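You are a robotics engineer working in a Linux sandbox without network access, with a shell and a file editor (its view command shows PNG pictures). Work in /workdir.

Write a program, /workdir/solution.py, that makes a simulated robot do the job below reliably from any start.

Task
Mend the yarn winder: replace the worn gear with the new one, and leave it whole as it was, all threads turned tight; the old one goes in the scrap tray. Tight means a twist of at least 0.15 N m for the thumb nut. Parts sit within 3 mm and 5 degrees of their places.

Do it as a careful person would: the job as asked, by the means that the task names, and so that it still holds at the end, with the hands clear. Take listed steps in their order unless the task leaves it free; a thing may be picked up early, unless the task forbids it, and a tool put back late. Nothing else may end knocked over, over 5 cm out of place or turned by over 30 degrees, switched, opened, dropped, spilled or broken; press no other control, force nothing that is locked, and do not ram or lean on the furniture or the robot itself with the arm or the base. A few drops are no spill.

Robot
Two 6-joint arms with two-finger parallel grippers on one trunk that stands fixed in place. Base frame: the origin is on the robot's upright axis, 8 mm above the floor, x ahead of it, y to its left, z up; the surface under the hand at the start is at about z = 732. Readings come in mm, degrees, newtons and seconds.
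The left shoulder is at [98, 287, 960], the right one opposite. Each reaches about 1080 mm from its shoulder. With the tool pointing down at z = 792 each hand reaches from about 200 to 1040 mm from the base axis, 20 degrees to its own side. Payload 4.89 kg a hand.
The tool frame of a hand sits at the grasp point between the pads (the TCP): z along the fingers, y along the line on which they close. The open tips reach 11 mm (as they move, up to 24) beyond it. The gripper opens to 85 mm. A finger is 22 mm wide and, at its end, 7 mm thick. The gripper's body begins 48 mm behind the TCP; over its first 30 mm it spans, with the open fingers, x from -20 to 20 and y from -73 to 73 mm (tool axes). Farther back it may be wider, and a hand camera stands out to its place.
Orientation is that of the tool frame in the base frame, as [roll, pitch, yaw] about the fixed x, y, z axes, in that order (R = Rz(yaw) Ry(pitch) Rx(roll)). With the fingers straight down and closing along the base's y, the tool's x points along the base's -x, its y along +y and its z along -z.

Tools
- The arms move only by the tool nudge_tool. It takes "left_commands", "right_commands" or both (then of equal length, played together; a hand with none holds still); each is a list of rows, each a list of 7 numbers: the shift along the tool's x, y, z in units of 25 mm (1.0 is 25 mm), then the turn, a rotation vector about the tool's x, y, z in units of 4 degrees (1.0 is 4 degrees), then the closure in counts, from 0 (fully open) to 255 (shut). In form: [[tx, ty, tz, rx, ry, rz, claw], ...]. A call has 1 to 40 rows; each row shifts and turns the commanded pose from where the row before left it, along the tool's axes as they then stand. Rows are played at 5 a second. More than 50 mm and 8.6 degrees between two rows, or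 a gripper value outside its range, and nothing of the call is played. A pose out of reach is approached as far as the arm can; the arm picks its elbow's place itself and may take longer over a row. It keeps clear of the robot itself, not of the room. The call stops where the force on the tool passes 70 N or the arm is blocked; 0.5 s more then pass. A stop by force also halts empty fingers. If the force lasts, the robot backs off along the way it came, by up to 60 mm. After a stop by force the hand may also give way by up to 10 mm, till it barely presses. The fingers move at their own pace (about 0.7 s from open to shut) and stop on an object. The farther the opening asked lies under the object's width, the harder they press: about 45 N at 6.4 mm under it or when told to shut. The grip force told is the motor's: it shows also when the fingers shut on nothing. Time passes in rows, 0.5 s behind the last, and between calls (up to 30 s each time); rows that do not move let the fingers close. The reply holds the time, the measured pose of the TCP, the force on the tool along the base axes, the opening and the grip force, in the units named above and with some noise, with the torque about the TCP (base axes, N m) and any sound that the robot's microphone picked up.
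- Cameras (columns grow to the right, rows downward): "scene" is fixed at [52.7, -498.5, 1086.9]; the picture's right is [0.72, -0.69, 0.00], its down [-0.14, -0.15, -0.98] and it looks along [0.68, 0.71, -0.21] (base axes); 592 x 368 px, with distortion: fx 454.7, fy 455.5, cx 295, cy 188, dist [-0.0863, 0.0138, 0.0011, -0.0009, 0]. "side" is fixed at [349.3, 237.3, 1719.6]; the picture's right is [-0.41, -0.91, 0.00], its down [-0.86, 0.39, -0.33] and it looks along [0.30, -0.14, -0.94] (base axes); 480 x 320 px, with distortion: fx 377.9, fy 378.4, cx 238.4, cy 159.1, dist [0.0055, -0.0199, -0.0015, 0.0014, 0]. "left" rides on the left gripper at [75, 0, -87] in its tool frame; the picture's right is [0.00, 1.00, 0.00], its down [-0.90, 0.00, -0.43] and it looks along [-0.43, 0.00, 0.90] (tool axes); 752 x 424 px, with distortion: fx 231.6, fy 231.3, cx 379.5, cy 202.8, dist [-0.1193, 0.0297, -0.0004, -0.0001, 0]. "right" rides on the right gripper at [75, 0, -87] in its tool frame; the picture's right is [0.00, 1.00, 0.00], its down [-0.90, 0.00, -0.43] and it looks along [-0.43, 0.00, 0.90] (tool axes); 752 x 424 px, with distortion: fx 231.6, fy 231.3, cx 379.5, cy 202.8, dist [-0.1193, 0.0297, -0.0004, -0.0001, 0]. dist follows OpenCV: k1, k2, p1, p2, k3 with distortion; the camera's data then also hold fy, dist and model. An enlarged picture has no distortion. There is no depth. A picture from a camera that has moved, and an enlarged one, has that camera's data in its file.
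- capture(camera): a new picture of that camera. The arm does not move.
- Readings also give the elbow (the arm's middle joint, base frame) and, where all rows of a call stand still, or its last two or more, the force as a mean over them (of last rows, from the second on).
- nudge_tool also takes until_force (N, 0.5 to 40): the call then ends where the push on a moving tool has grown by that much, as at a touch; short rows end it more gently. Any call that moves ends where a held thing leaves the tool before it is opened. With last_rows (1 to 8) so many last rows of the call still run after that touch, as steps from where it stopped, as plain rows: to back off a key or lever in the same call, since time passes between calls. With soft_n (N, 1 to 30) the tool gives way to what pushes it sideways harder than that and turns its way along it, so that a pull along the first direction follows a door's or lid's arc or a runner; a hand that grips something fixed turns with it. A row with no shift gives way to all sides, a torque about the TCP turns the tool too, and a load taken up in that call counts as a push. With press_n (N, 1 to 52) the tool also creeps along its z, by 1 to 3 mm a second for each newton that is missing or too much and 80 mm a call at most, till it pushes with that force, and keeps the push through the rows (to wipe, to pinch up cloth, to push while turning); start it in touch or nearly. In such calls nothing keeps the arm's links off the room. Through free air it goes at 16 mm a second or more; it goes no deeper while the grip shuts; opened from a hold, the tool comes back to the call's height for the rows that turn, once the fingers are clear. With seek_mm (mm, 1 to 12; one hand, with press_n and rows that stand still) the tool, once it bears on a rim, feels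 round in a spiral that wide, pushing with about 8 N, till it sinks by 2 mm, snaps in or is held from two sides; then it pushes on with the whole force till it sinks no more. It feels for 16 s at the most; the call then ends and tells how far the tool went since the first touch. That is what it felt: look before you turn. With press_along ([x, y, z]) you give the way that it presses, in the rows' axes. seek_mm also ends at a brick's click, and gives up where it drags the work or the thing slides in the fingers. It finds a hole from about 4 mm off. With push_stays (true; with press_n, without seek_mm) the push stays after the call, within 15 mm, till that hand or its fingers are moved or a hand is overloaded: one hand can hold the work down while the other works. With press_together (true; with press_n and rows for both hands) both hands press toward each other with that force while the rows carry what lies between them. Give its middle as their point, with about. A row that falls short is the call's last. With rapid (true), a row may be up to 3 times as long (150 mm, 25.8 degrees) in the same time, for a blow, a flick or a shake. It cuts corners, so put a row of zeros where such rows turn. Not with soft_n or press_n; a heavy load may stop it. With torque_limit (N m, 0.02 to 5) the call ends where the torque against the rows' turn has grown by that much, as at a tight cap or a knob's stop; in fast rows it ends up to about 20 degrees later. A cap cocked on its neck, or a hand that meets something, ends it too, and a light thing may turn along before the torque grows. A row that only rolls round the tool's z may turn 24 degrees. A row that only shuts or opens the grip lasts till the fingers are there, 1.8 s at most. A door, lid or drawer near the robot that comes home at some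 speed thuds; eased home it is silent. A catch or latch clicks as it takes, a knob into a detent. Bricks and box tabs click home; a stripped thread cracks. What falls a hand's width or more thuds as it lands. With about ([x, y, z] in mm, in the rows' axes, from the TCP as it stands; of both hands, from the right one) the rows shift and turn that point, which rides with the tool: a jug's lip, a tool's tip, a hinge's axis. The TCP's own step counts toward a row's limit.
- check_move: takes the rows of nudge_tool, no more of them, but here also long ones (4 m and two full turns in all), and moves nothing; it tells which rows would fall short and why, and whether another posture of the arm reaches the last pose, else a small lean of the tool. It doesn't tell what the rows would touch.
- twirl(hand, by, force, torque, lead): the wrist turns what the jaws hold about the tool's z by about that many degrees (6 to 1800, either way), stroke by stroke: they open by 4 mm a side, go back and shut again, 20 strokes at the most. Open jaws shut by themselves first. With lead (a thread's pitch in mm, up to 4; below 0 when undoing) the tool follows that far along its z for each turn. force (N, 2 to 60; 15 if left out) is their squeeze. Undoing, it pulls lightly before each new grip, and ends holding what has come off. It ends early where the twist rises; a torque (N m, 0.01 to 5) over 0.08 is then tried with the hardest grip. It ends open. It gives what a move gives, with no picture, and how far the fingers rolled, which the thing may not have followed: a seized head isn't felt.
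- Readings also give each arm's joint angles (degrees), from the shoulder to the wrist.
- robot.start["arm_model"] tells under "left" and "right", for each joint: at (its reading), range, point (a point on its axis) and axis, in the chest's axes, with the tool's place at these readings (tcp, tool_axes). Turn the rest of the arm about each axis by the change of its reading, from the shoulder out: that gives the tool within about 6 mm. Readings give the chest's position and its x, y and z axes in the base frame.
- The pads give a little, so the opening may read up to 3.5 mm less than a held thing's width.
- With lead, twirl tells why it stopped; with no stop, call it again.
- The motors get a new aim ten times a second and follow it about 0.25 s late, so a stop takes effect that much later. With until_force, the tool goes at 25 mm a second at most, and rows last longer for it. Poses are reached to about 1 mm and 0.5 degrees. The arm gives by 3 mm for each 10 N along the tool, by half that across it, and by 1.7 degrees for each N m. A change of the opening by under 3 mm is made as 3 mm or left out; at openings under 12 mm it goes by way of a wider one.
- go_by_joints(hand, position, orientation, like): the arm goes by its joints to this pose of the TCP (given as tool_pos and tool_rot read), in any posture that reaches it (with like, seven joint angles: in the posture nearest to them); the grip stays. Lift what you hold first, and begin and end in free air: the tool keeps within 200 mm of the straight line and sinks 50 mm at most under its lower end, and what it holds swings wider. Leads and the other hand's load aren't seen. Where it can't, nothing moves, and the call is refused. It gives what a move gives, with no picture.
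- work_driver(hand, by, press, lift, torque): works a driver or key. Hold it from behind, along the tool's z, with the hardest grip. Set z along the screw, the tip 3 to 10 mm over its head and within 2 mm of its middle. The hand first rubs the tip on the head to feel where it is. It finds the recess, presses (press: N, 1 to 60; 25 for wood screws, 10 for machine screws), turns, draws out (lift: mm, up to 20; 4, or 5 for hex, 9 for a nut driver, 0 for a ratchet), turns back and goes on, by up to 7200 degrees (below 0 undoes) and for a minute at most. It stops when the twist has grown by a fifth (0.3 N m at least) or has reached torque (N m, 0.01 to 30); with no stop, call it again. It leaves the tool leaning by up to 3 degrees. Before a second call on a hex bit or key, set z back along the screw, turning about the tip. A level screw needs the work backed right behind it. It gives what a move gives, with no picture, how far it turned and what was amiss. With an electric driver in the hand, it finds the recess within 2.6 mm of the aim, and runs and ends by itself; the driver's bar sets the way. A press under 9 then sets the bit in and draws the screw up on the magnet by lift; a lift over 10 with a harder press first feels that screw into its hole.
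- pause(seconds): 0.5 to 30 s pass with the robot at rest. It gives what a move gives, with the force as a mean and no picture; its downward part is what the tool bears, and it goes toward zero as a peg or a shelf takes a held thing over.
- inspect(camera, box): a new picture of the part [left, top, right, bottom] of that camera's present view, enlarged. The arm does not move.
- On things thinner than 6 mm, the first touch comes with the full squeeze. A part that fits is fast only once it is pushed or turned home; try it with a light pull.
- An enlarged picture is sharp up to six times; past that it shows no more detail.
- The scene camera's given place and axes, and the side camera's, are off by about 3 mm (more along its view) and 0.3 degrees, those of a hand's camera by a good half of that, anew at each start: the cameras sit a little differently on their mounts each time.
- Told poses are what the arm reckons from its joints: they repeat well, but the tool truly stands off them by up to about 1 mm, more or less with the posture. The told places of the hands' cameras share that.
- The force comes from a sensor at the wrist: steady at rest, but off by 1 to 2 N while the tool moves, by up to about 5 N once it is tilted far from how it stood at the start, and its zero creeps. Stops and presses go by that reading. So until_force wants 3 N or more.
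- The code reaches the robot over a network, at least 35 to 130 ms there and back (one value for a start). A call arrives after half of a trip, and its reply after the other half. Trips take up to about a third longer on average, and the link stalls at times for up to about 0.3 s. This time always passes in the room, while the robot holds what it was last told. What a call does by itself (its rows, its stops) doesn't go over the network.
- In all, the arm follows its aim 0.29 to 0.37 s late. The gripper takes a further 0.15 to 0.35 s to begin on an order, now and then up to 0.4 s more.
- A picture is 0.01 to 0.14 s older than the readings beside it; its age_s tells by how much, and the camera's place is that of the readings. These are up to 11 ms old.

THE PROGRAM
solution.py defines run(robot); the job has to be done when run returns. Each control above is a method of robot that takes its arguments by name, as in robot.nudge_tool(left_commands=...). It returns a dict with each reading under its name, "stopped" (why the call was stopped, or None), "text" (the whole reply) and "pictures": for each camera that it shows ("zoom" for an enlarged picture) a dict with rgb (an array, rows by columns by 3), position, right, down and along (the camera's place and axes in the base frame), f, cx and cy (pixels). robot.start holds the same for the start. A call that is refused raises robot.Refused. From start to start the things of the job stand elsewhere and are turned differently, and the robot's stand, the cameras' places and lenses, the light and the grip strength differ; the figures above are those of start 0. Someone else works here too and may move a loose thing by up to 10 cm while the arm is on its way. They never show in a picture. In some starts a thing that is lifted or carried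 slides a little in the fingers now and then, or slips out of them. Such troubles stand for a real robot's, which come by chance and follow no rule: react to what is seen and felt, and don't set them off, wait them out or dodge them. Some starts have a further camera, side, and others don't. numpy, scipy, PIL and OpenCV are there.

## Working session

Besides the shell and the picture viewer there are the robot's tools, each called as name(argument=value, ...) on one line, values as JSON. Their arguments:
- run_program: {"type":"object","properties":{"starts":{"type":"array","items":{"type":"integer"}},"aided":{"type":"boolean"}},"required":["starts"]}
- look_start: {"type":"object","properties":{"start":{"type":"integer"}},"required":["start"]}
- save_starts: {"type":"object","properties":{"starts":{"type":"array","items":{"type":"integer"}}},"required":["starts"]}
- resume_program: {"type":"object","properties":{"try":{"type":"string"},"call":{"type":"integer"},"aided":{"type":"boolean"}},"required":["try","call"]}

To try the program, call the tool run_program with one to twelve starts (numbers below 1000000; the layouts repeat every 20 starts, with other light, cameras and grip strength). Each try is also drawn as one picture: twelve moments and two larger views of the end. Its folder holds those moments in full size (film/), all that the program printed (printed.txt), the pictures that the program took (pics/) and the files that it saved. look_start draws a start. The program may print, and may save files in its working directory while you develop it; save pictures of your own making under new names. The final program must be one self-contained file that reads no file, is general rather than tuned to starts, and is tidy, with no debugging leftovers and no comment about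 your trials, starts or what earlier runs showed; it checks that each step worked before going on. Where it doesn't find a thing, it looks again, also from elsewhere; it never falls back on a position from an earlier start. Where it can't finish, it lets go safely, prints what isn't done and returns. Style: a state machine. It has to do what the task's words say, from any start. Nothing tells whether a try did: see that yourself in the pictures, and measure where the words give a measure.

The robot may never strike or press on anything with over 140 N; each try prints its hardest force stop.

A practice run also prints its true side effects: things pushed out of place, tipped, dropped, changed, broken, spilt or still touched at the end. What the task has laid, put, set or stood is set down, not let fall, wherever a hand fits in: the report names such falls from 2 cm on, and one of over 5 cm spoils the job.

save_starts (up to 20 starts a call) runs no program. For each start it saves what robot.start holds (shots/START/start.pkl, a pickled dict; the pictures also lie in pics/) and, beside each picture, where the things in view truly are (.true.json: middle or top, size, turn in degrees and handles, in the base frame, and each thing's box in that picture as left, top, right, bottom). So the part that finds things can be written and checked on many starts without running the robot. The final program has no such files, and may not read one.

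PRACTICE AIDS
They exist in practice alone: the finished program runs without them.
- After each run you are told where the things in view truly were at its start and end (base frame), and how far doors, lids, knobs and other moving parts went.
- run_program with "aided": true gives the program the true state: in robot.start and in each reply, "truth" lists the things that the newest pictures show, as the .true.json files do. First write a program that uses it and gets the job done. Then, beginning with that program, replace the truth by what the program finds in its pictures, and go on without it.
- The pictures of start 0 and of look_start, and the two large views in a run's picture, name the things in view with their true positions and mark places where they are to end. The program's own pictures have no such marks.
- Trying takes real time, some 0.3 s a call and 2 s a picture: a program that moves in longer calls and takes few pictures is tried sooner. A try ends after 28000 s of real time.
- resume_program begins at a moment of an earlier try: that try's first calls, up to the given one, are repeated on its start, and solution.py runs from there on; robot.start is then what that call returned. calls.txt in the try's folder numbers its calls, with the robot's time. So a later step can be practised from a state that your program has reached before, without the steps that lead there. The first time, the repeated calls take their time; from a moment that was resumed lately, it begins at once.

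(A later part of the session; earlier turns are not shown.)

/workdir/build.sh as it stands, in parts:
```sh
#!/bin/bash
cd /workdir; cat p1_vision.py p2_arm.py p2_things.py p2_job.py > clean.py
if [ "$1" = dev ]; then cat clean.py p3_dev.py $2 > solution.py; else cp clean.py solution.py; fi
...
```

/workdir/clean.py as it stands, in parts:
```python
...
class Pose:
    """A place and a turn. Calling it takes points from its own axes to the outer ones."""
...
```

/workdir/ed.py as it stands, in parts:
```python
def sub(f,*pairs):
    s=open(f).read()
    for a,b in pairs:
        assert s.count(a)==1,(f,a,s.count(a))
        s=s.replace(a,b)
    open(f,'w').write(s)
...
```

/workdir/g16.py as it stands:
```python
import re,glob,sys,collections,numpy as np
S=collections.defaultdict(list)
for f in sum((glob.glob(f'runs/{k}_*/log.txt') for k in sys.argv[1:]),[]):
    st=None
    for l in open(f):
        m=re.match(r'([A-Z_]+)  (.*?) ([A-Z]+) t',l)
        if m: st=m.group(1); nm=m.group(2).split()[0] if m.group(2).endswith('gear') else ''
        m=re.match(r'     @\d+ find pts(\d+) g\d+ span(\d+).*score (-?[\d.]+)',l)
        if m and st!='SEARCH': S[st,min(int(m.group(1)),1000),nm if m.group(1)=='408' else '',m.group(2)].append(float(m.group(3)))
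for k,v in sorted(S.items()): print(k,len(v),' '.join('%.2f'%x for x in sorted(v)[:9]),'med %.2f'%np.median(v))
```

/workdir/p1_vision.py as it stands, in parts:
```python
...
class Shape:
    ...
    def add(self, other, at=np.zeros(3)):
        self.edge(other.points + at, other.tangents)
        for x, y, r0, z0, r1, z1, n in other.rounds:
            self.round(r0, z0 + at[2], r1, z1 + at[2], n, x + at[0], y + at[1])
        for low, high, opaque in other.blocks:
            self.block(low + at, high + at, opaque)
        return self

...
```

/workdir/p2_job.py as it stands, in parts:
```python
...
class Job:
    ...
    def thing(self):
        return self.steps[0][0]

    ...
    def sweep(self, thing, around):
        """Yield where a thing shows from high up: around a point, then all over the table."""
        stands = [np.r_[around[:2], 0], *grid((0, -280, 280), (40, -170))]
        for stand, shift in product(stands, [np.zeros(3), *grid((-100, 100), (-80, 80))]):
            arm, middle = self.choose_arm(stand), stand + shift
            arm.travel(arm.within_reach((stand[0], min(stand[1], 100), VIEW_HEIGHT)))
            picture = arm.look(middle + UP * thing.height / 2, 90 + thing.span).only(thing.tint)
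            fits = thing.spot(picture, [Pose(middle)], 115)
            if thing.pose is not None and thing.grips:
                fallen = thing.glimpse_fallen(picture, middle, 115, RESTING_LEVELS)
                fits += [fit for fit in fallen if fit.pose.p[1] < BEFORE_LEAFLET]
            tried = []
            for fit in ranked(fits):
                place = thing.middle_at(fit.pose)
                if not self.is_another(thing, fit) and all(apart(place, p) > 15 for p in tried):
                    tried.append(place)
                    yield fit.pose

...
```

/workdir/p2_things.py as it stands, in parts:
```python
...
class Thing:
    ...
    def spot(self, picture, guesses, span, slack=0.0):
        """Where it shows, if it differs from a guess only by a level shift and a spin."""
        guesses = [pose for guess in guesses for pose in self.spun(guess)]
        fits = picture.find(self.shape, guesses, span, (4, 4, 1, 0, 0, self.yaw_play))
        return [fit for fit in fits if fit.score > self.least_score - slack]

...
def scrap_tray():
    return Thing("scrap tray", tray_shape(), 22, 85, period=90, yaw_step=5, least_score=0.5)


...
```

```bash
cd /workdir && sed -n 288,322p p2_job.py && cat p2_arm.py
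```

```text
    def find_winder(self):
        arm = self.arm
        self.arms[1].withdraw()
        for stand in ((0, -20), (0, -170), (200, -20), (-120, -100)):
            arm.travel(arm.within_reach((*stand, VIEW_HEIGHT + 20)))
            picture = arm.look(np.array([*stand, 50]), 210)
            wheel = picture.find(self.wheel.shape, [Pose((*stand, 50))], 260, (4, 4, 0, 0, 0, 0))[0]
            guesses = [upright(wheel.pose.p, a) @ self.wheel.seat.inv for a in range(-90, 91, 2)]
            fit = picture.find(self.winder_shape(), guesses, 5, (4, 4, 10, 0, 0, 2))[0]
            if fit.score > SEEN - 0.1:
                before = arm.frame
                arm.frame = before @ upright(fit.pose.p, fit.pose.yaw)
                if self.calibrate():
                    self.arms[1].frame = arm.frame
                    return State.SURVEY
                arm.frame = before
        print("The winder is nowhere to be seen.")
        return State.GIVE_UP

    def survey(self):
        """Find bare room on the table, the tray and the new gear before anything is taken apart."""
        self.arm.travel(self.arm.within_reach((0, -140, VIEW_HEIGHT)))
        self.table.survey(self.arm.look(np.array([0, -140, 0]), 230))
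        for thing, end in ((self.tray, 1), (self.new, -1)):
            pose = next(self.sweep(thing, (185 * end, 40)), None)
            if pose is None:
                print(f"The {thing.name} is nowhere to be seen.")
                return State.GIVE_UP
            thing.pose = pose.at_height(0)
        return State.LOOK

    def hover(self):
        thing = self.thing
        if apart(self.arm.pose.p, thing.middle) > 15:


# ---------------------------------------------------------------- arms

TOOL_AXES = Pose(R=[[0, -1, 0], [-1, 0, 0], [0, 0, -1]])  # between the tool's axes and the hand's
WIDE_OPEN = 85
TRAVEL_HEIGHT = 175     # an empty hand clears the whole winder
VIEW_HEIGHT = 300
EASY_REACH = 820        # from the shoulder's upright axis, at any working height


class Trouble(Exception):
    """A step did not go as it should."""


def camera_pose(data):
    axes = np.array([data["right"], data["down"], data["along"]], float).T
    return Pose(data["position"], Rotation.from_matrix(axes).as_matrix())


def overhead(hand):
    return upright(hand.p, hand.yaw).at_height(max(hand.z, TRAVEL_HEIGHT))


class Arm:
    """One arm with its camera. Some methods build rows for nudge_tool, and play() sends them."""

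    def __init__(self, robot, side, frame):
        self.robot, self.side, self.reply = robot, side, robot.start
        self.frame = frame              # the winder in the base frame, as this arm reckons it
        self.lens = robot.start["pictures"][side]
        self.mount = (frame @ self.pose).inv @ camera_pose(self.lens)
        self.mount_error = np.zeros(3)
        model = robot.start["arm_model"][side]
        self.shoulder = np.add(robot.start["chest position"], model["point"][0])
        self.outward = np.sign(self.shoulder[1])
        self.wrist_sense = -np.sign(np.dot(model["axis"][-1], model["tool_axes"][2]))
        self.opening = WIDE_OPEN
        self.calibrated = False
        self.heard = ""

    def reading(self, name):
        return self.reply[f"{self.side}_{name}"]

    @property
    def pose(self):
        turn = Rotation.from_euler("xyz", self.reading("tool_rot"), degrees=True).as_matrix()
        return self.frame.inv @ Pose(self.reading("tool_pos"), turn) @ TOOL_AXES

    @property
    def width(self):
        return float(np.clip(self.reading("gripper_width"), 0, WIDE_OPEN))

    @property
    def push(self):
        return self.reading("force")[2]

    @property
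    def twist(self):
        return self.reading("torque")[2]

    @property
    def wrist(self):
        """The last joint's angle, anticlockwise from above."""
        return self.wrist_sense * self.reading("joint angles")[-1]

    def stretch(self, point):
        return apart(self.frame(point), self.shoulder)

    def within_reach(self, point):
        """A level pose at the point, or nearer to the shoulder where that is too far."""
        back = (self.frame.inv(self.shoulder) - point) * (1, 1, 0)
        return upright(point + back * max(0.0, 1 - EASY_REACH / self.stretch(point)))

    def wrist_joints(self, hand):
        """Where the wrist's three joints are for a pose of the hand; None if it is out of reach."""
        shoulder, last = self.frame.inv(self.shoulder), hand(242 * UP)
        x, y, _ = last - shoulder
        heading = np.arctan2(y, x) + self.outward * np.arcsin(min(1, 134 / np.hypot(x, y)))
        across = polar(1, np.degrees(heading) + 90, 0)
        link = np.cross(across, hand.R[:, 2])
        link /= norm(link)
        first = last - 100 * link + 130 * self.outward * across
        if 230 < norm(first - shoulder) < 810 and link @ hand.R[:, 1] > -0.96:
            return np.array([first, last - 100 * link, last])
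        return None

    def row(self, shift=(0, 0, 0), turn=(0, 0, 0)):
        closure = 255 * (1 - self.opening / WIDE_OPEN)
        return [float(x) for x in (*TOOL_AXES(shift) / 25, *TOOL_AXES(turn) / 4, closure)]

    def wait(self, rows):
        return [self.row()] * rows

    def jaws(self, opening):
        self.opening = opening
        return self.wait(1)

    def rise(self, by, pace=4):
        n = int(abs(by) / pace) + 1
        return [self.row(self.pose.R.T @ UP * by / n)] * n

    def roll(self, by, pace=22, pitch=0):
        """Turn about the fingers' axis, anticlockwise from above, following a thread's pitch."""
        n = int(abs(by) / pace) + 1
        heights = np.linspace(0, pitch * by / 360, n + 1).round(1)
        return [self.row(UP * step, UP * by / n) for step in np.diff(heights)]

    def way(self, *goals, pace=45):
        """Straight lines through the goals, at a slower pace where they lead down among things."""
        rows, here = [], self.pose
        for goal in goals:
            down = goal.z < min(here.z, TRAVEL_HEIGHT) - 1
            for there in between(here, goal, min(pace, 12) if down else pace):
                step, here = here.inv @ there, there
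                rows.append(self.row(step.p, rotvec(step.R)))
        return rows

    def play(self, rows, **guard):
        """Play rows; tells whether the guard (a touch, a twist, a seek) ended them early."""
        for first in range(0, len(rows), 40):
            commands = {f"{self.side}_commands": rows[first:first + 40]}
            self.reply = self.robot.nudge_tool(**commands, **guard)
            lines, stopped = self.reply["text"].splitlines(), self.reply["stopped"]
            self.heard += "".join(line for line in lines if line.startswith("heard"))
            if "out of reach" in self.reply["text"]:
                raise Trouble(f"the {self.side} arm fell short")
            if stopped and (not guard or "passed its limit" in stopped):
                raise Trouble(stopped)
            if stopped:
                return True
        return False

    def travel(self, goal, opening=WIDE_OPEN):
        """Take the empty hand to a pose, over the top of everything."""
        here, self.opening = self.pose, opening
        over = [overhead(q) for q in (here, goal) if q.z < TRAVEL_HEIGHT]
        change = here.inv @ goal
        near = apart(here.p, goal.p) < 15 and abs(change.yaw) < 30 and change.tilt < 8
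        self.play(self.way(*([] if near else over), goal) + self.wait(1))

    def settle(self, goal):
        """Take out what is left of the error after a longer move."""
        for _ in range(3):
            error = self.pose.inv @ goal
            if norm(error.p * (1, 1, 0.6)) < 0.5 and norm(rotvec(error.R)) < 0.4:
                return
            self.play(self.way(goal, pace=10))

    def withdraw(self):
        """Back to its own side, out of the other arm's way."""
        goal = upright(self.frame.inv(self.shoulder + (390, 80 * self.outward, 0)))
        if apart(goal.p, self.pose.p) > 30:
            self.travel(goal.at_height(VIEW_HEIGHT), self.opening)

    def look(self, point, span):
        """An enlarged picture that reaches at least span mm to all sides of a point."""
        camera = Camera(self.lens, self.pose @ self.mount)
        share = np.clip(2 * span * camera.scale(point) / camera.size[1], 1 / 6, 1)
        half = share * camera.size / 2
        middle = np.clip(camera.pixel(point), half, camera.size - half)
        box = [int(round(x)) for x in (*(middle - half), *(middle + half))]
        data = self.robot.inspect(camera=self.side, box=box)["pictures"]["zoom"]
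        hand = self.frame.inv @ camera_pose(data) @ self.mount.inv
        eye = hand @ Pose(self.mount_error) @ self.mount
        return Picture(data, eye, hand, hand_shape(self.width))

    def check_mount(self):
        """Find where the camera truly sits, from how it sees the open fingers."""
        picture = self.look(self.pose((0, 0, 0)), 42)
        picture.fingers = Shape()
        guesses = [picture.hand.raised(z) for z in range(-10, 11, 2)]
        pads = picture.find(pads_shape(), guesses, 10, (3, 3, 3, 0, 0, 0))[0]
        if pads.score > 0.7:
            self.mount_error = self.mount_error - picture.hand.inv(pads.pose.p)
        return pads.score > 0.7
```

```bash
cd /workdir && cat p1_vision.py
```

```text
"""Mend the yarn winder: swap its worn gear for the new one and put it together again.

Things are found by fitting their outlines to the hand cameras' pictures. Places are kept in
the winder's frame: x along it towards the cone, y away from the robot, z up from the table.
Lengths are in mm, angles in degrees. The state machine is the class Job at the end.
"""
from copy import copy
from dataclasses import dataclass, replace
from enum import Enum, auto
from functools import cached_property
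from itertools import product
from typing import NamedTuple, Sequence

import cv2
import numpy as np
from numpy.linalg import norm
from scipy.spatial.transform import Rotation

UP = np.array([0.0, 0.0, 1.0])


# ---------------------------------------------------------------- geometry

def rotation(rotvec):
    return Rotation.from_rotvec(rotvec, degrees=True).as_matrix()


def rotvec(matrix):
    return Rotation.from_matrix(matrix).as_rotvec(degrees=True)


def wrapped(angle, period=360):
    return (angle + period / 2) % period - period / 2


def polar(radius, angle, z):
    return np.array([radius * np.cos(np.radians(angle)), radius * np.sin(np.radians(angle)), z])


def apart(a, b):
    """The distance between two points as seen from above."""
    return float(np.hypot(a[0] - b[0], a[1] - b[1]))


def grid(xs, ys, zs=0.0):
    return np.stack(np.meshgrid(xs, ys, zs), -1).reshape(-1, 3).astype(float)


def spread(a, b, gap):
    return np.linspace(a, b, int((b - a) / gap) + 2)


class Pose:
    """A place and a turn. Calling it takes points from its own axes to the outer ones."""

    def __init__(self, p=(0, 0, 0), R=np.eye(3)):
        self.p, self.R = np.array(p, float), np.array(R, float)

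    def __call__(self, points):
        return np.asarray(points, float) @ self.R.T + self.p

    def __matmul__(self, other):
        return Pose(self(other.p), self.R @ other.R)

    def turned(self, turn, about):
        return Pose(about, rotation(turn)) @ Pose(self.p - about, self.R)

    def raised(self, by):
        return Pose(self.p + by * UP, self.R)

    def at_height(self, z):
        return self.raised(z - self.z)

    @property
    def inv(self):
        return Pose(-self.R.T @ self.p, self.R.T)

    @property
    def z(self):
        return self.p[2]

    @property
    def yaw(self):
        return np.degrees(np.arctan2(self.R[1, 0], self.R[0, 0]))

    @property
    def tilt(self):
        return np.degrees(np.arccos(np.clip(self.R[2, 2], -1, 1)))


def upright(p, yaw=0.0):
    return Pose(p, rotation(yaw * UP))


def between(start, goal, pace):
    """Poses on the straight line to a goal. The yaw never passes 180, which spares the wrist."""
    a, b = (np.r_[q.p, rotvec(rotation(-q.yaw * UP) @ q.R), q.yaw] for q in (start, goal))
    n = int(max(norm((b - a)[:3]) / pace, norm((b - a)[3:]) / 7)) + 1
    return [upright(q[:3], q[6]) @ Pose(R=rotation(q[3:6])) for q in np.linspace(a, b, n + 1)[1:]]


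# ---------------------------------------------------------------- shapes

class Shape:
    """A thing's sharp edges, and the simple solids that make up its body."""

    SIGHT = np.r_[1:10, 10:40:2, 40:200:5].astype(float)

    def __init__(self):
        self.points, self.tangents = np.zeros((0, 3)), np.zeros((0, 3))
        self.rounds, self.blocks = [], []

    def edge(self, points, tangents):
        self.points = np.vstack([self.points, points])
        self.tangents = np.vstack([self.tangents, np.broadcast_to(tangents, points.shape)])
        return self

    def line(self, a, b, n):
        way = np.subtract(b, a)
        return self.edge(a + np.outer((np.arange(n) + 0.5) / n, way), way / norm(way))

    def ring(self, radius, z, n, x=0, y=0):
        angles = 2 * np.pi * np.arange(n) / n
        c, s = np.cos(angles), np.sin(angles)
        return self.edge(np.c_[x + radius * c, y + radius * s, np.full(n, z)], np.c_[-s, c, 0 * c])

    def round(self, r0, z0, r1, z1, n=0, x=0, y=0):
        """An upright cut cone, with n points on each side of its silhouette."""
        self.rounds.append((x, y, r0, z0, r1, z1, n))
        return self

    def block(self, a, b, opaque=True):
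        self.blocks.append((np.minimum(a, b), np.maximum(a, b), opaque))
        return self

    def add(self, other, at=np.zeros(3)):
        self.edge(other.points + at, other.tangents)
        for x, y, r0, z0, r1, z1, n in other.rounds:
            self.round(r0, z0 + at[2], r1, z1 + at[2], n, x + at[0], y + at[1])
        for low, high, opaque in other.blocks:
            self.block(low + at, high + at, opaque)
        return self

    def hides(self, points, eye, skin=0.3):
        way = (eye - points) / norm(eye - points, axis=1, keepdims=True)
        q = points[:, None] + way[:, None] * self.SIGHT[:, None]
        inside = np.zeros(q.shape[:2], bool)
        for x, y, r0, z0, r1, z1, _ in self.rounds:
            radius = np.interp(q[..., 2], (z0 + skin, z1 - skin), (r0, r1), left=0, right=0)
            inside |= np.hypot(q[..., 0] - x, q[..., 1] - y) < radius - skin
        for low, high, opaque in self.blocks:
            if opaque:
                inside |= ((q > low + skin) & (q < high - skin)).all(2)
        return inside.any(1)

    def outline(self, eye):
        """Points and tangents of the edges and silhouettes that can be seen from eye."""
        lines = Shape().edge(self.points, self.tangents)
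        for x, y, r0, z0, r1, z1, n in self.rounds:
            cosine = (r0 + (r1 - r0) * (eye[2] - z0) / (z1 - z0)) / max(apart(eye, (x, y)), 0.1)
            if n and abs(cosine) < 1:
                for side in (-1, 1):
                    a = np.degrees(np.arctan2(eye[1] - y, eye[0] - x) + side * np.arccos(cosine))
                    lines.line(polar(r0, a, z0) + (x, y, 0), polar(r1, a, z1) + (x, y, 0), n)
        free = ~self.hides(lines.points, eye)
        return lines.points[free], lines.tangents[free]

    @cached_property
    def cloud(self):
        """Points spread through the solids."""
        parts = [grid(*map(spread, low, high, (6, 6, 6))) for low, high, _ in self.blocks]
        for x, y, r0, z0, r1, z1, _ in self.rounds:
            gap = 4 / max(r0, r1)
            disc = np.array([polar(r, a, 0) for r in spread(0, 1, gap)
                             for a in spread(0, 360, 45 * gap / (r + 0.1))])
            for z in spread(z0, z1, 6):
                parts.append(disc * np.interp(z, (z0, z1), (r0, r1)) + (x, y, z))
        return np.vstack(parts)


def cone_shape():
    s = Shape().round(26, 0, 26, 3).ring(26, 0, 24).ring(26, 3, 48).ring(4.3, 0, 24)
    s.round(19, 3, 13.7, 79.7, 14).ring(19, 3, 16).ring(13.7, 79.7, 32)
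    return s.round(13.7, 79.7, 11, 83).ring(11, 83, 16)


def wheel_shape():
    s = Shape().round(34, 0, 34, 7).ring(33.9, 6.9, 64).ring(33.9, 0.1, 40).ring(4.3, 0, 24)
    s.round(14, 7, 14, 34, 6).ring(14, 9, 16).ring(14, 34, 24)
    s.round(14, 34, 12, 36).ring(12, 36, 24)
    s.round(4.3, 8, 5.7, 16, 3, y=-27).ring(4.3, 8, 16, y=-27)
    return s.round(5.7, 16, 5.3, 24, 2, y=-27).ring(5.3, 23.8, 16, y=-27)


def nut_shape():
    s = Shape().round(7.8, 0, 7.8, 6, 3).ring(5.2, 0, 32).ring(7.8, 0.1, 24).ring(7.8, 6, 24)
    s.round(11.9, 6, 12.8, 6.9).round(12.8, 6.9, 12.8, 14.9, 3).ring(12.8, 6.9, 37)
    for ridge in range(0, 360, 11):
        s.line(polar(12.8, ridge, 8), polar(12.8, ridge, 14), 1)
    return s.round(12.8, 14.9, 11.8, 16).ring(12.8, 14.9, 37).ring(4.3, 16, 32)


def gear_shape():
    s = Shape().round(25.6, 0, 25.6, 10).ring(4.3, 0, 32)
    s.round(10, 10, 10, 23, 4).ring(10, 10, 16).ring(10, 23, 24)
    s.round(10, 23, 9, 24).ring(9, 24, 16).ring(4.3, 24, 32)
    for tooth, z in product(range(0, 360, 15), (0, 10)):
        s.line(polar(25.6, tooth - 2 + 0.4 * z, 0), polar(25.6, tooth - 2 + 0.4 * z, 10), 1)
        s.line(polar(25.6, tooth - 2, z), polar(25.6, tooth + 2, z), 1)
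        for side in (-1, 1):
            s.line(polar(21.5, tooth + 6.1 * side, z), polar(25.6, tooth + 2 * side, z), 2)
    return s


def toothless_gear_shape():
    s = Shape().round(23, 0, 23, 10, 3).ring(23, 0, 48).ring(23, 10, 48).ring(4.3, 0, 16)
    return s.round(10, 10, 10, 24, 4).ring(10, 24, 24).ring(4.3, 24, 16)


def cover_shape():
    s = Shape().block((-143, -48, 0), (143, 48, 6), opaque=False)
    s.block((-5.8, -29.4, 6), (5.8, 29.4, 27))
    for side in (-1, 1):
        s.line((-140, 48 * side, 6), (140, 48 * side, 6), 24)
        s.line((143 * side, -45, 6), (143 * side, 45, 6), 16)
        s.ring(4.85, 6, 12, x=54 * side)
        s.line((5.8 * side, -27, 27), (5.8 * side, 27, 27), 20)
        s.line((6 * side, -28, 6), (6 * side, 28, 6), 12)
        s.line((-4, 29.4 * side, 6), (4, 29.4 * side, 6), 10)
        s.line((-4, 29.5 * side, 27), (4, 29.5 * side, 27), 10)
        for end in (-29, 29):
            s.line((5.8 * side, end, 7), (5.8 * side, end, 25), 4)
    return s.line((-140, -48, 0), (140, -48, 0), 24)


def tray_shape():
    s = Shape().block((-55, -55, 0), (55, 55, 4))
    for side in (-55, 55):
        s.line((side, -45, 21), (side, 45, 21), 20).line((-45, side, 21), (45, side, 21), 20)
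        s.block((0.9 * side, -55, 4), (side, 55, 22), opaque=False)
        s.block((-55, 0.9 * side, 4), (55, side, 22), opaque=False)
    return s


def frame_shape():
    """What stays of the winder: base, posts and studs, outer gears, shafts and yarn guide."""
    s = Shape().block((-149, -55, 0), (149, 55, 16))
    s.block((-147, -53, 16), (147, 53, 18), opaque=False)
    for side in (-1, 1):
        post, shaft = 125 * side, 54 * side
        s.line((-143, 55.2 * side, 16.8), (143, 55.2 * side, 16.8), 30)
        s.line((149.3 * side, -50, 16.6), (149.3 * side, 50, 16.6), 16)
        s.round(10.9, 18, 10.9, 42.3, 4, post).ring(10.9, 18, 16, post).ring(10.9, 42.3, 24, post)
        s.round(4, 43, 4, 58.5, 4, post).ring(4, 58.5, 16, post)
        s.round(10, 28, 10, 41, 3, shaft).ring(10, 41, 24, shaft)
        s.round(4, 41, 4, 73.8, 6, shaft).ring(4, 73.8, 16, shaft)
        s.block((149 * side, -10, 0), (170 * side, 10, 4))
    s.round(42, 18, 42, 28, x=-54).round(22, 18, 22, 28, x=54).round(4, 18, 4, 41, x=10)
    return s.block((88, 64, 0), (112, 88, 140), opaque=False)


def pads_shape():
    """The edges of the open fingers' pads, in the hand's axes."""
    s = Shape()
    for side in (-1, 1):
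        inner, rubber, outer = 42.5 * side, 43.95 * side, 48.95 * side
        s.line((inner, -7, -11), (inner, 5, -11), 8).line((inner, 11, -5), (inner, 11, 24), 16)
        s.line((outer, -11, -6), (outer, -11, 24), 12).line((rubber, -11, -6), (rubber, -11, 24), 8)
        s.line((43.5 * side, -9.5, -9.5), (48 * side, -9.5, -9.5), 8)
        s.line((45 * side, -11, 26.35), (48 * side, -11, 26.35), 5)
        s.line((43 * side, 11, 26.35), (45.5 * side, 11, 26.35), 4)
    return s


def finger_length(width):
    """How far the finger tips reach beyond the tool's centre point at an opening."""
    return np.sqrt(57.15 ** 2 - (width / 2 - 6.2) ** 2) - 33.15


def hand_shape(width):
    """The gripper at an opening. Its axes: x through the pads, y away from its camera, z up."""
    half, tip = width / 2, -finger_length(width)
    s = Shape().block((-45, -38, 60), (45, 38, 180)).block((-22, 38, 78), (22, 64, 125))
    for side in (-1, 1):
        s.block((side * (half - 1.5), -12.5, tip - 1), (side * (half + 8), 12.5, tip + 38))
        s.block((side * (half + 5), -9, tip), (side * (half + 16), 9, tip + 38))
        s.block((side * (half + 2), -14, tip + 28), (side * (half + 30), 14, tip + 60))
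        s.block((side * 15, -20, tip + 50), (side * 73, 20, 60))
    return s.block((-35, -103, 82), (35, -38, 115), opaque=False)


# ---------------------------------------------------------------- seeing

class Camera:
    """A camera's pose (its axes: right, down, along) and lens."""

    def __init__(self, data, pose):
        self.pose = pose
        self.focal = np.array([data["f"], data.get("fy", data["f"])], float)
        self.centre = np.array([data["cx"], data["cy"]], float)
        self.bend = data["dist"][:2] if "dist" in data else None
        self.size = np.array(np.shape(data["rgb"])[1::-1])

    def pixel(self, points):
        q = (points - self.pose.p) @ self.pose.R
        xy = q[..., :2] / np.maximum(q[..., 2:], 1.0)
        if self.bend is not None:
            r2 = (xy ** 2).sum(-1, keepdims=True)
            xy = xy * (1 + r2 * (self.bend[0] + r2 * self.bend[1]))
        return xy * self.focal + self.centre

    def scale(self, point):
        """Pixels to the mm at a point."""
        return self.focal[0] / max(self.pose.inv(point)[2], 1.0)


def sample(image, pixels):
    return cv2.remap(image, pixels.astype(np.float32), None, cv2.INTER_LINEAR)


class Fit(NamedTuple):
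    pose: Pose
    score: float     # up to 1, how much of the outline lies on edges
    evidence: float  # ranks poses, so that none gains by hiding a part of its outline


def ranked(fits):
    return sorted(fits, key=lambda fit: -fit.evidence)


class Picture(Camera):
    """A hand camera's picture, with its colour gradients and the hand that is in its way."""

    FAN = np.array([polar(1, angle, 0)[:2] for angle in range(0, 360, 45)])

    def __init__(self, data, pose, hand, fingers):
        super().__init__(data, pose)
        self.hand, self.fingers = hand, fingers
        rgb = cv2.GaussianBlur(np.asarray(data["rgb"], np.float32) / 255, (0, 0), 1.0)
        self.tints = rgb / (rgb.sum(2, keepdims=True) + 0.01)
        self.glare = rgb.max(2) > 0.95
        lab = cv2.cvtColor(rgb, cv2.COLOR_RGB2Lab)
        gx, gy = cv2.Sobel(lab, -1, 1, 0) / 8, cv2.Sobel(lab, -1, 0, 1) / 8
        self.grain = max(0.15, float(np.sqrt(np.quantile((gx * gx + gy * gy).sum(2), 0.4))))
        self.take_gradients(gx, gy)

    def take_gradients(self, gx, gy):
        self.gx, self.gy = gx, gy
        xx, yy, xy = (gx * gx).sum(2), (gy * gy).sum(2), (gx * gy).sum(2)
        self.tensor = np.dstack([xx - yy, 2 * xy, xx + yy]) / self.grain ** 2
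        self.sharp = self.directions(1.0)

    def shows(self, points):
        pixels, back = self.pixel(points), self.hand.inv
        inside = ((pixels > 3) & (pixels < self.size - 4)).all(1)
        return inside & ~self.fingers.hides(back(points), back(self.pose.p))

    def outline(self, shape, pose):
        """The part of a shape's outline that is in view, and how far that much can be trusted."""
        points, tangents = shape.outline(pose.inv(self.pose.p))
        points, tangents = pose(points), tangents @ pose.R.T
        seen = self.shows(points)
        return points[seen], tangents[seen], min(1.0, 2 * seen.sum() / max(len(seen), 40))

    def normals(self, points, tangents):
        along = self.pixel(points + 0.1 * tangents) - self.pixel(points)
        return along[:, ::-1] * (1, -1) / (norm(along, axis=1, keepdims=True) + 1e-9)

    def directions(self, blur):
        """The edges' directions as doubled angles; of about unit length on any clear edge."""
        tensor = cv2.GaussianBlur(self.tensor, (0, 0), blur)
        return tensor[..., :2] / (tensor[..., 2:] + 9)

    def tint(self, shape, pose):
        return np.median(sample(self.tints, self.pixel(pose(shape.cloud[None, ::7])))[0], axis=0)

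    def only(self, tint):
        """A copy that keeps only the edges on and around what glares or has about this tint."""
        if tint is None:
            return self
        alike = (self.glare | (norm(self.tints - tint, axis=2) < 0.085)).astype(np.uint8)
        alike = cv2.dilate(cv2.erode(alike, np.ones((3, 3))), np.ones((13, 13)))[..., None]
        other = copy(self)
        other.take_gradients(self.gx * alike, self.gy * alike)
        return other

    def softened(self, blur):
        other, gain = copy(self), float(np.sqrt(blur))
        other.take_gradients(gain * cv2.GaussianBlur(self.gx, (0, 0), blur),
                             gain * cv2.GaussianBlur(self.gy, (0, 0), blur))
        return other

    def agreement(self, directions, shape, pose, shifts=np.zeros((1, 3))):
        """Score and evidence for each shift of a pose, by the outline's weakest direction."""
        points, tangents, trust = self.outline(shape, pose)
        if not len(points):
            return np.zeros((2, len(shifts)))
        nx, ny = self.normals(points, tangents).T
        wanted = np.c_[nx * nx - ny * ny, 2 * nx * ny]
        rarity = 1 / np.maximum(1, 5 * (wanted @ wanted.T > 0.9).mean(1, keepdims=True))
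        weights = rarity * (1.01 + wanted @ self.FAN.T) ** 2
        found = (sample(directions, self.pixel(points + shifts[:, None])) * wanted).sum(2)
        score = trust * (found @ weights / weights.sum(0)).min(1)
        return np.array([score, score * np.sqrt(rarity.sum())])

    def edges_near(self, points, normals, reach):
        """For each point, the way in pixels along its normal to the next edge, and a weight."""
        steps = np.linspace(-1.3 * reach, 1.3 * reach, 2 * int(np.clip(2.6 * reach, 5, 25)) + 1)
        n = normals[:, None]
        across = self.pixel(points)[:, None] + n * steps[:, None]
        slope = sum(sample(self.gx, track) * n[..., :1] + sample(self.gy, track) * n[..., 1:]
                    for track in (across + k * n[..., ::-1] * (1, -1) for k in (-1.5, 0, 1.5)))
        slope = norm(slope, axis=2) / (3 * self.grain)
        a, b, c = slope[:, :-2], slope[:, 1:-1], slope[:, 2:]
        merit = (b >= a) * (b > c) * b ** 2.5 / (b * b + 9) * np.exp(-(steps[1:-1] / reach) ** 2)
        best = np.arange(len(points)), merit.argmax(1)
        a, b, c = a[best], b[best], c[best]
        fraction = np.clip(0.5 * (c - a) / np.maximum(2 * b - a - c, 1e-6), -1, 1)
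        way = steps[best[1] + 1] + (steps[1] - steps[0]) * fraction
        return way, (merit[best] > 0) * np.clip((b - 1.5) / 2.5, 0, 1)

    def fit(self, shape, pose, play, start=3.0):
        """Pull a shape onto the edges within start mm of its outline.

        play tells how freely it shifts along and turns about the hand's axes.
        """
        basis = np.kron(np.eye(2), self.hand.R) * np.array(play, float)
        total = np.zeros(6)
        for reach in np.geomspace(start, 0.5, 8):
            points, tangents, _ = self.outline(shape, pose)
            if len(points) < 10:
                return Fit(pose, 0.0, 0.0)
            reach = max(1.5, reach * self.scale(pose.p))
            normals, pixels = self.normals(points, tangents), self.pixel(points)
            way, weight = self.edges_near(points, normals, reach)
            slide = np.stack([10 * ((self.pixel(points + 0.1 * axis) - pixels) * normals).sum(1)
                              for axis in np.eye(3)], 1)
            effect = np.c_[slide, np.radians(np.cross(points - pose.p, slide))] @ basis / reach
            step = np.zeros(6)
            for tolerance in (1.0, 0.6, 0.4, 0.3):
                k = weight / (1 + ((way / reach - effect @ step) / tolerance) ** 2) ** 2
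                step = np.linalg.solve(effect.T * k @ effect + np.eye(6),
                                       effect.T @ (k * way / reach) - total)
            total += step
            change = basis @ step
            pose = Pose(pose.p + change[:3], rotation(change[3:]) @ pose.R)
        return Fit(pose, *self.agreement(self.sharp, shape, pose)[:, 0])

    def find(self, shape, guesses, span, play, step=1.0):
        """Slide the guessed poses up to span mm either way; gives the best fits, best first."""
        scale = self.scale(guesses[0].p)
        step = max(step, 2.5 / scale)
        directions = self.directions(0.6 * step * scale)
        tiles = int(np.ceil(span / 30))
        half = span / tiles
        shifts = grid(*[spread(-half, half, step)] * 2)
        middles = grid(*[np.linspace(half - span, span - half, tiles)] * 2)
        surroundings = guesses[0].p + middles[:, None] + 2 * shifts
        blank = ~sample(directions, self.pixel(surroundings)).any((1, 2))
        peaks = []
        for middle in middles[:1] if blank.all() else middles[~blank]:
            poses = [Pose(middle) @ guess for guess in guesses]
            merits = np.array([self.agreement(directions, shape, q, shifts)[1] for q in poses])
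            for k in np.argsort(-merits.max(1))[:max(1, 4 // tiles)]:
                peaks.append((merits[k].max(), Pose(shifts[merits[k].argmax()]) @ poses[k]))
        peaks.sort(key=lambda peak: -peak[0])
        return ranked(self.fit(shape, pose, play, start=2 + step) for _, pose in peaks[:6])
```

```bash
cd /workdir && sed -n 320,335p p2_job.py && python3 - <<'E'
from ed import sub
sub('p2_job.py',("fits = thing.spot(picture, [Pose(middle)], 115)","fits = thing.spot(picture, [Pose(middle)], 115, slack=0.1)"))
sub('p2_things.py',("yaw_step=5, least_score=0.5)","yaw_step=5, least_score=0.6)"))
E
grep -n "slack\|least_score" p2_*.py | grep -v v1; python3 g16.py 019 020
```

```text
    def hover(self):
        thing = self.thing
        if apart(self.arm.pose.p, thing.middle) > 15:
            self.choose_arm(thing.middle, self.places(self.aim)[0])
        skyline = self.table.skyline(self.obstacles(), 4)
        cramped = thing.on_pin or thing.middle[1] > 110
        yaws = [0] if cramped else np.roll(VIEW_YAWS, -self.setbacks)
        hand = max((upright(thing.middle, yaw) for yaw in yaws),
                   key=lambda hand: self.table.clearance(skyline, hand(LINE_OF_SIGHT)) > 0)
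        hand = hand.at_height(thing.pose(thing.shape.cloud)[:, 2].max() + 42)
        opening = thing.grips[0].width + 34 if thing.secured else WIDE_OPEN
        room = self.table.clearance(skyline, hand(hand_shape(opening).cloud))
        self.arm.travel(hand.raised(max(0, 4 - room)), opening)

    def measure(self, picture):
        """The thing's pose in a near picture. Where there is doubt, it may have fallen over."""
p2_job.py:266:            fits = thing.spot(picture, [Pose(middle)], 115, slack=0.1)
p2_job.py:340:        if self.setbacks or not fits or fits[0].score < thing.least_score + 0.1:
p2_job.py:399:        fits = thing.spot(arm.look(thing.middle, thing.span), [thing.pose], 3, slack=0.1)
p2_job.py:483:        if fit.score < thing.least_score - 0.1 or not self.gripping:
p2_things.py:49:    least_score: float = SEEN
p2_things.py:88:    def spot(self, picture, guesses, span, slack=0.0):
p2_things.py:92:        return [fit for fit in fits if fit.score > self.least_score - slack]
p2_things.py:96:        return self.likely(picture, self.tumbled(picture, around, span, levels), slack=0.1)
p2_things.py:130:    def likely(self, picture, fits, slack=0.0):
p2_things.py:133:                if fit.score > self.least_score - slack and self.bottom_at(fit.pose) > -25]
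p2_things.py:163:                 fixing=Fixing.THREAD, least_score=0.33)
p2_things.py:166:def gear(age, least_score):
p2_things.py:169:                 yaw_step=3.75, seat=Pose((10, 0, 18)), pin=41, least_score=least_score,
p2_things.py:188:                 seat=Pose((0, 0, 43)), pin=75, least_score=0.26)
p2_things.py:192:    return Thing("scrap tray", tray_shape(), 22, 85, period=90, yaw_step=5, least_score=0.6)
('ALIGN', 80, '', '110') 13 0.94 0.95 0.95 0.96 0.96 0.96 0.96 0.97 0.97 med 0.96
('ALIGN', 160, '', '2') 40 0.51 0.56 0.61 0.65 0.66 0.66 0.67 0.68 0.68 med 0.76
('ALIGN', 160, '', '8') 40 0.51 0.56 0.61 0.63 0.66 0.66 0.67 0.68 0.68 med 0.76
('ALIGN', 219, '', '2') 71 0.33 0.39 0.40 0.47 0.52 0.52 0.53 0.54 0.55 med 0.62
('ALIGN', 219, '', '8') 71 0.32 0.38 0.40 0.40 0.51 0.53 0.53 0.54 0.54 med 0.63
('ALIGN', 224, '', '2') 32 0.60 0.65 0.65 0.67 0.68 0.72 0.74 0.75 0.76 med 0.79
('ALIGN', 224, '', '8') 32 0.60 0.65 0.67 0.67 0.68 0.72 0.74 0.74 0.75 med 0.79
('ALIGN', 248, '', '2') 29 0.51 0.52 0.53 0.53 0.56 0.56 0.58 0.58 0.59 med 0.62
('ALIGN', 248, '', '8') 29 0.51 0.52 0.53 0.53 0.56 0.56 0.57 0.58 0.59 med 0.62
('ALIGN', 408, 'new', '2') 18 0.48 0.57 0.58 0.62 0.63 0.69 0.70 0.71 0.71 med 0.71
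('ALIGN', 408, 'new', '8') 18 0.45 0.57 0.59 0.62 0.62 0.69 0.70 0.71 0.71 med 0.71
('ALIGN', 408, 'worn', '2') 18 0.38 0.43 0.43 0.44 0.46 0.46 0.47 0.47 0.47 med 0.47
('ALIGN', 408, 'worn', '8') 18 0.38 0.41 0.43 0.44 0.46 0.46 0.47 0.47 0.48 med 0.48
('FINAL_CHECK', 80, '', '25') 13 0.90 0.93 0.93 0.95 0.95 0.95 0.95 0.96 0.96 med 0.95
('FINAL_CHECK', 408, '', '30') 13 0.43 0.43 0.44 0.46 0.46 0.47 0.47 0.47 0.51 med 0.47
('FIND_WINDER', 122, '', '10') 20 0.83 0.87 0.89 0.89 0.89 0.89 0.90 0.91 0.92 med 0.92
('FIND_WINDER', 224, '', '260') 20 0.41 0.47 0.49 0.49 0.51 0.58 0.58 0.64 0.64 med 0.65
('FIND_WINDER', 1000, '', '12') 20 0.68 0.69 0.71 0.72 0.75 0.77 0.77 0.77 0.78 med 0.78
('FIND_WINDER', 1000, '', '5') 20 0.63 0.63 0.66 0.66 0.67 0.68 0.70 0.70 0.71 med 0.71
('GRASP', 160, '', '3') 49 0.46 0.58 0.61 0.63 0.64 0.65 0.65 0.67 0.67 med 0.77
('GRASP', 219, '', '3') 130 -0.12 -0.02 -0.01 0.00 0.01 0.01 0.21 0.26 0.32 med 0.71
('GRASP', 224, '', '3') 56 0.07 0.21 0.23 0.25 0.38 0.52 0.54 0.67 0.67 med 0.77
('GRASP', 248, '', '3') 41 0.49 0.50 0.53 0.54 0.54 0.55 0.55 0.56 0.57 med 0.65
('GRASP', 408, 'new', '3') 32 0.14 0.22 0.42 0.47 0.61 0.62 0.62 0.63 0.66 med 0.71
('GRASP', 408, 'worn', '3') 32 0.28 0.35 0.35 0.41 0.42 0.42 0.43 0.43 0.43 med 0.46
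('LOOK', 80, '', '25') 61 0.90 0.90 0.91 0.91 0.92 0.93 0.93 0.93 0.93 med 0.96
('LOOK', 122, '', '10') 1 0.93 med 0.93
('LOOK', 160, '', '20') 80 0.70 0.70 0.70 0.71 0.71 0.73 0.73 0.74 0.74 med 0.82
('LOOK', 219, '', '20') 161 0.30 0.41 0.44 0.48 0.49 0.53 0.57 0.62 0.66 med 0.74
('LOOK', 224, '', '20') 73 0.02 0.57 0.62 0.63 0.63 0.64 0.64 0.64 0.65 med 0.76
('LOOK', 248, '', '20') 69 0.06 0.47 0.50 0.50 0.51 0.54 0.54 0.55 0.56 med 0.66
('LOOK', 284, '', '12') 1 0.62 med 0.62
('LOOK', 408, 'new', '20') 34 0.08 0.69 0.71 0.73 0.73 0.73 0.74 0.75 0.75 med 0.78
('LOOK', 408, 'worn', '20') 34 0.14 0.41 0.41 0.43 0.44 0.44 0.44 0.44 0.45 med 0.46
('SURVEY', 80, '', '115') 20 0.96 0.96 0.96 0.96 0.97 0.97 0.97 0.97 0.98 med 0.98
('SURVEY', 122, '', '10') 19 0.88 0.89 0.90 0.90 0.90 0.90 0.91 0.91 0.93 med 0.93
('SURVEY', 408, '', '115') 36 0.01 0.02 0.02 0.06 0.06 0.07 0.09 0.09 0.09 med 0.49
('SURVEY', 1000, '', '12') 19 0.68 0.68 0.69 0.71 0.72 0.74 0.74 0.74 0.74 med 0.74
```

```bash
cd /workdir && ./build.sh && awk 'length>100' solution.py && python3 - <<'E'
import ast,re,collections
src=open('solution.py').read()
t=ast.parse(src)
loads=collections.Counter()
defs=set()
for n in ast.walk(t):
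    if isinstance(n,ast.Name):
        if isinstance(n.ctx,ast.Load): loads[n.id]+=1
        else: defs.add(n.id)
    elif isinstance(n,ast.Attribute):
        if isinstance(n.ctx,ast.Load): loads[n.attr]+=1
        else: defs.add(n.attr)
    elif isinstance(n,(ast.FunctionDef,ast.ClassDef)): defs.add(n.name)
    elif isinstance(n,ast.alias): defs.add(n.asname or n.name)
    elif isinstance(n,ast.arg): defs.add(n.arg)
print(sorted(d for d in defs if not loads[d]))
# per function unused locals
for f in ast.walk(t):
    if isinstance(f,ast.FunctionDef):
        st={n.id for n in ast.walk(f) if isinstance(n,ast.Name) and isinstance(n.ctx,ast.Store)}|{a.arg for a in f.args.args}
        ld={n.id for n in ast.walk(f) if isinstance(n,ast.Name) and isinstance(n.ctx,ast.Load)}
        u=st-ld-{'_','self'}
        if u: print(f.name,u)
E
grep -n "open(\|pickle\|truth\|start [0-9]" solution.py; mkdir -p v5 && cp p1_vision.py p2_arm.py p2_things.py p2_job.py solution.py v5/
```

```text
1538 solution.py
['_', '__call__', '__matmul__', 'align', 'carry', 'draw_off', 'final_check', 'find_winder', 'finish', 'give_up', 'make_room', 'next_step', 'press_home', 'recover', 'screw_down', 'search', 'set_down', 'slip_on', 'tighten', 'unscrew']
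```

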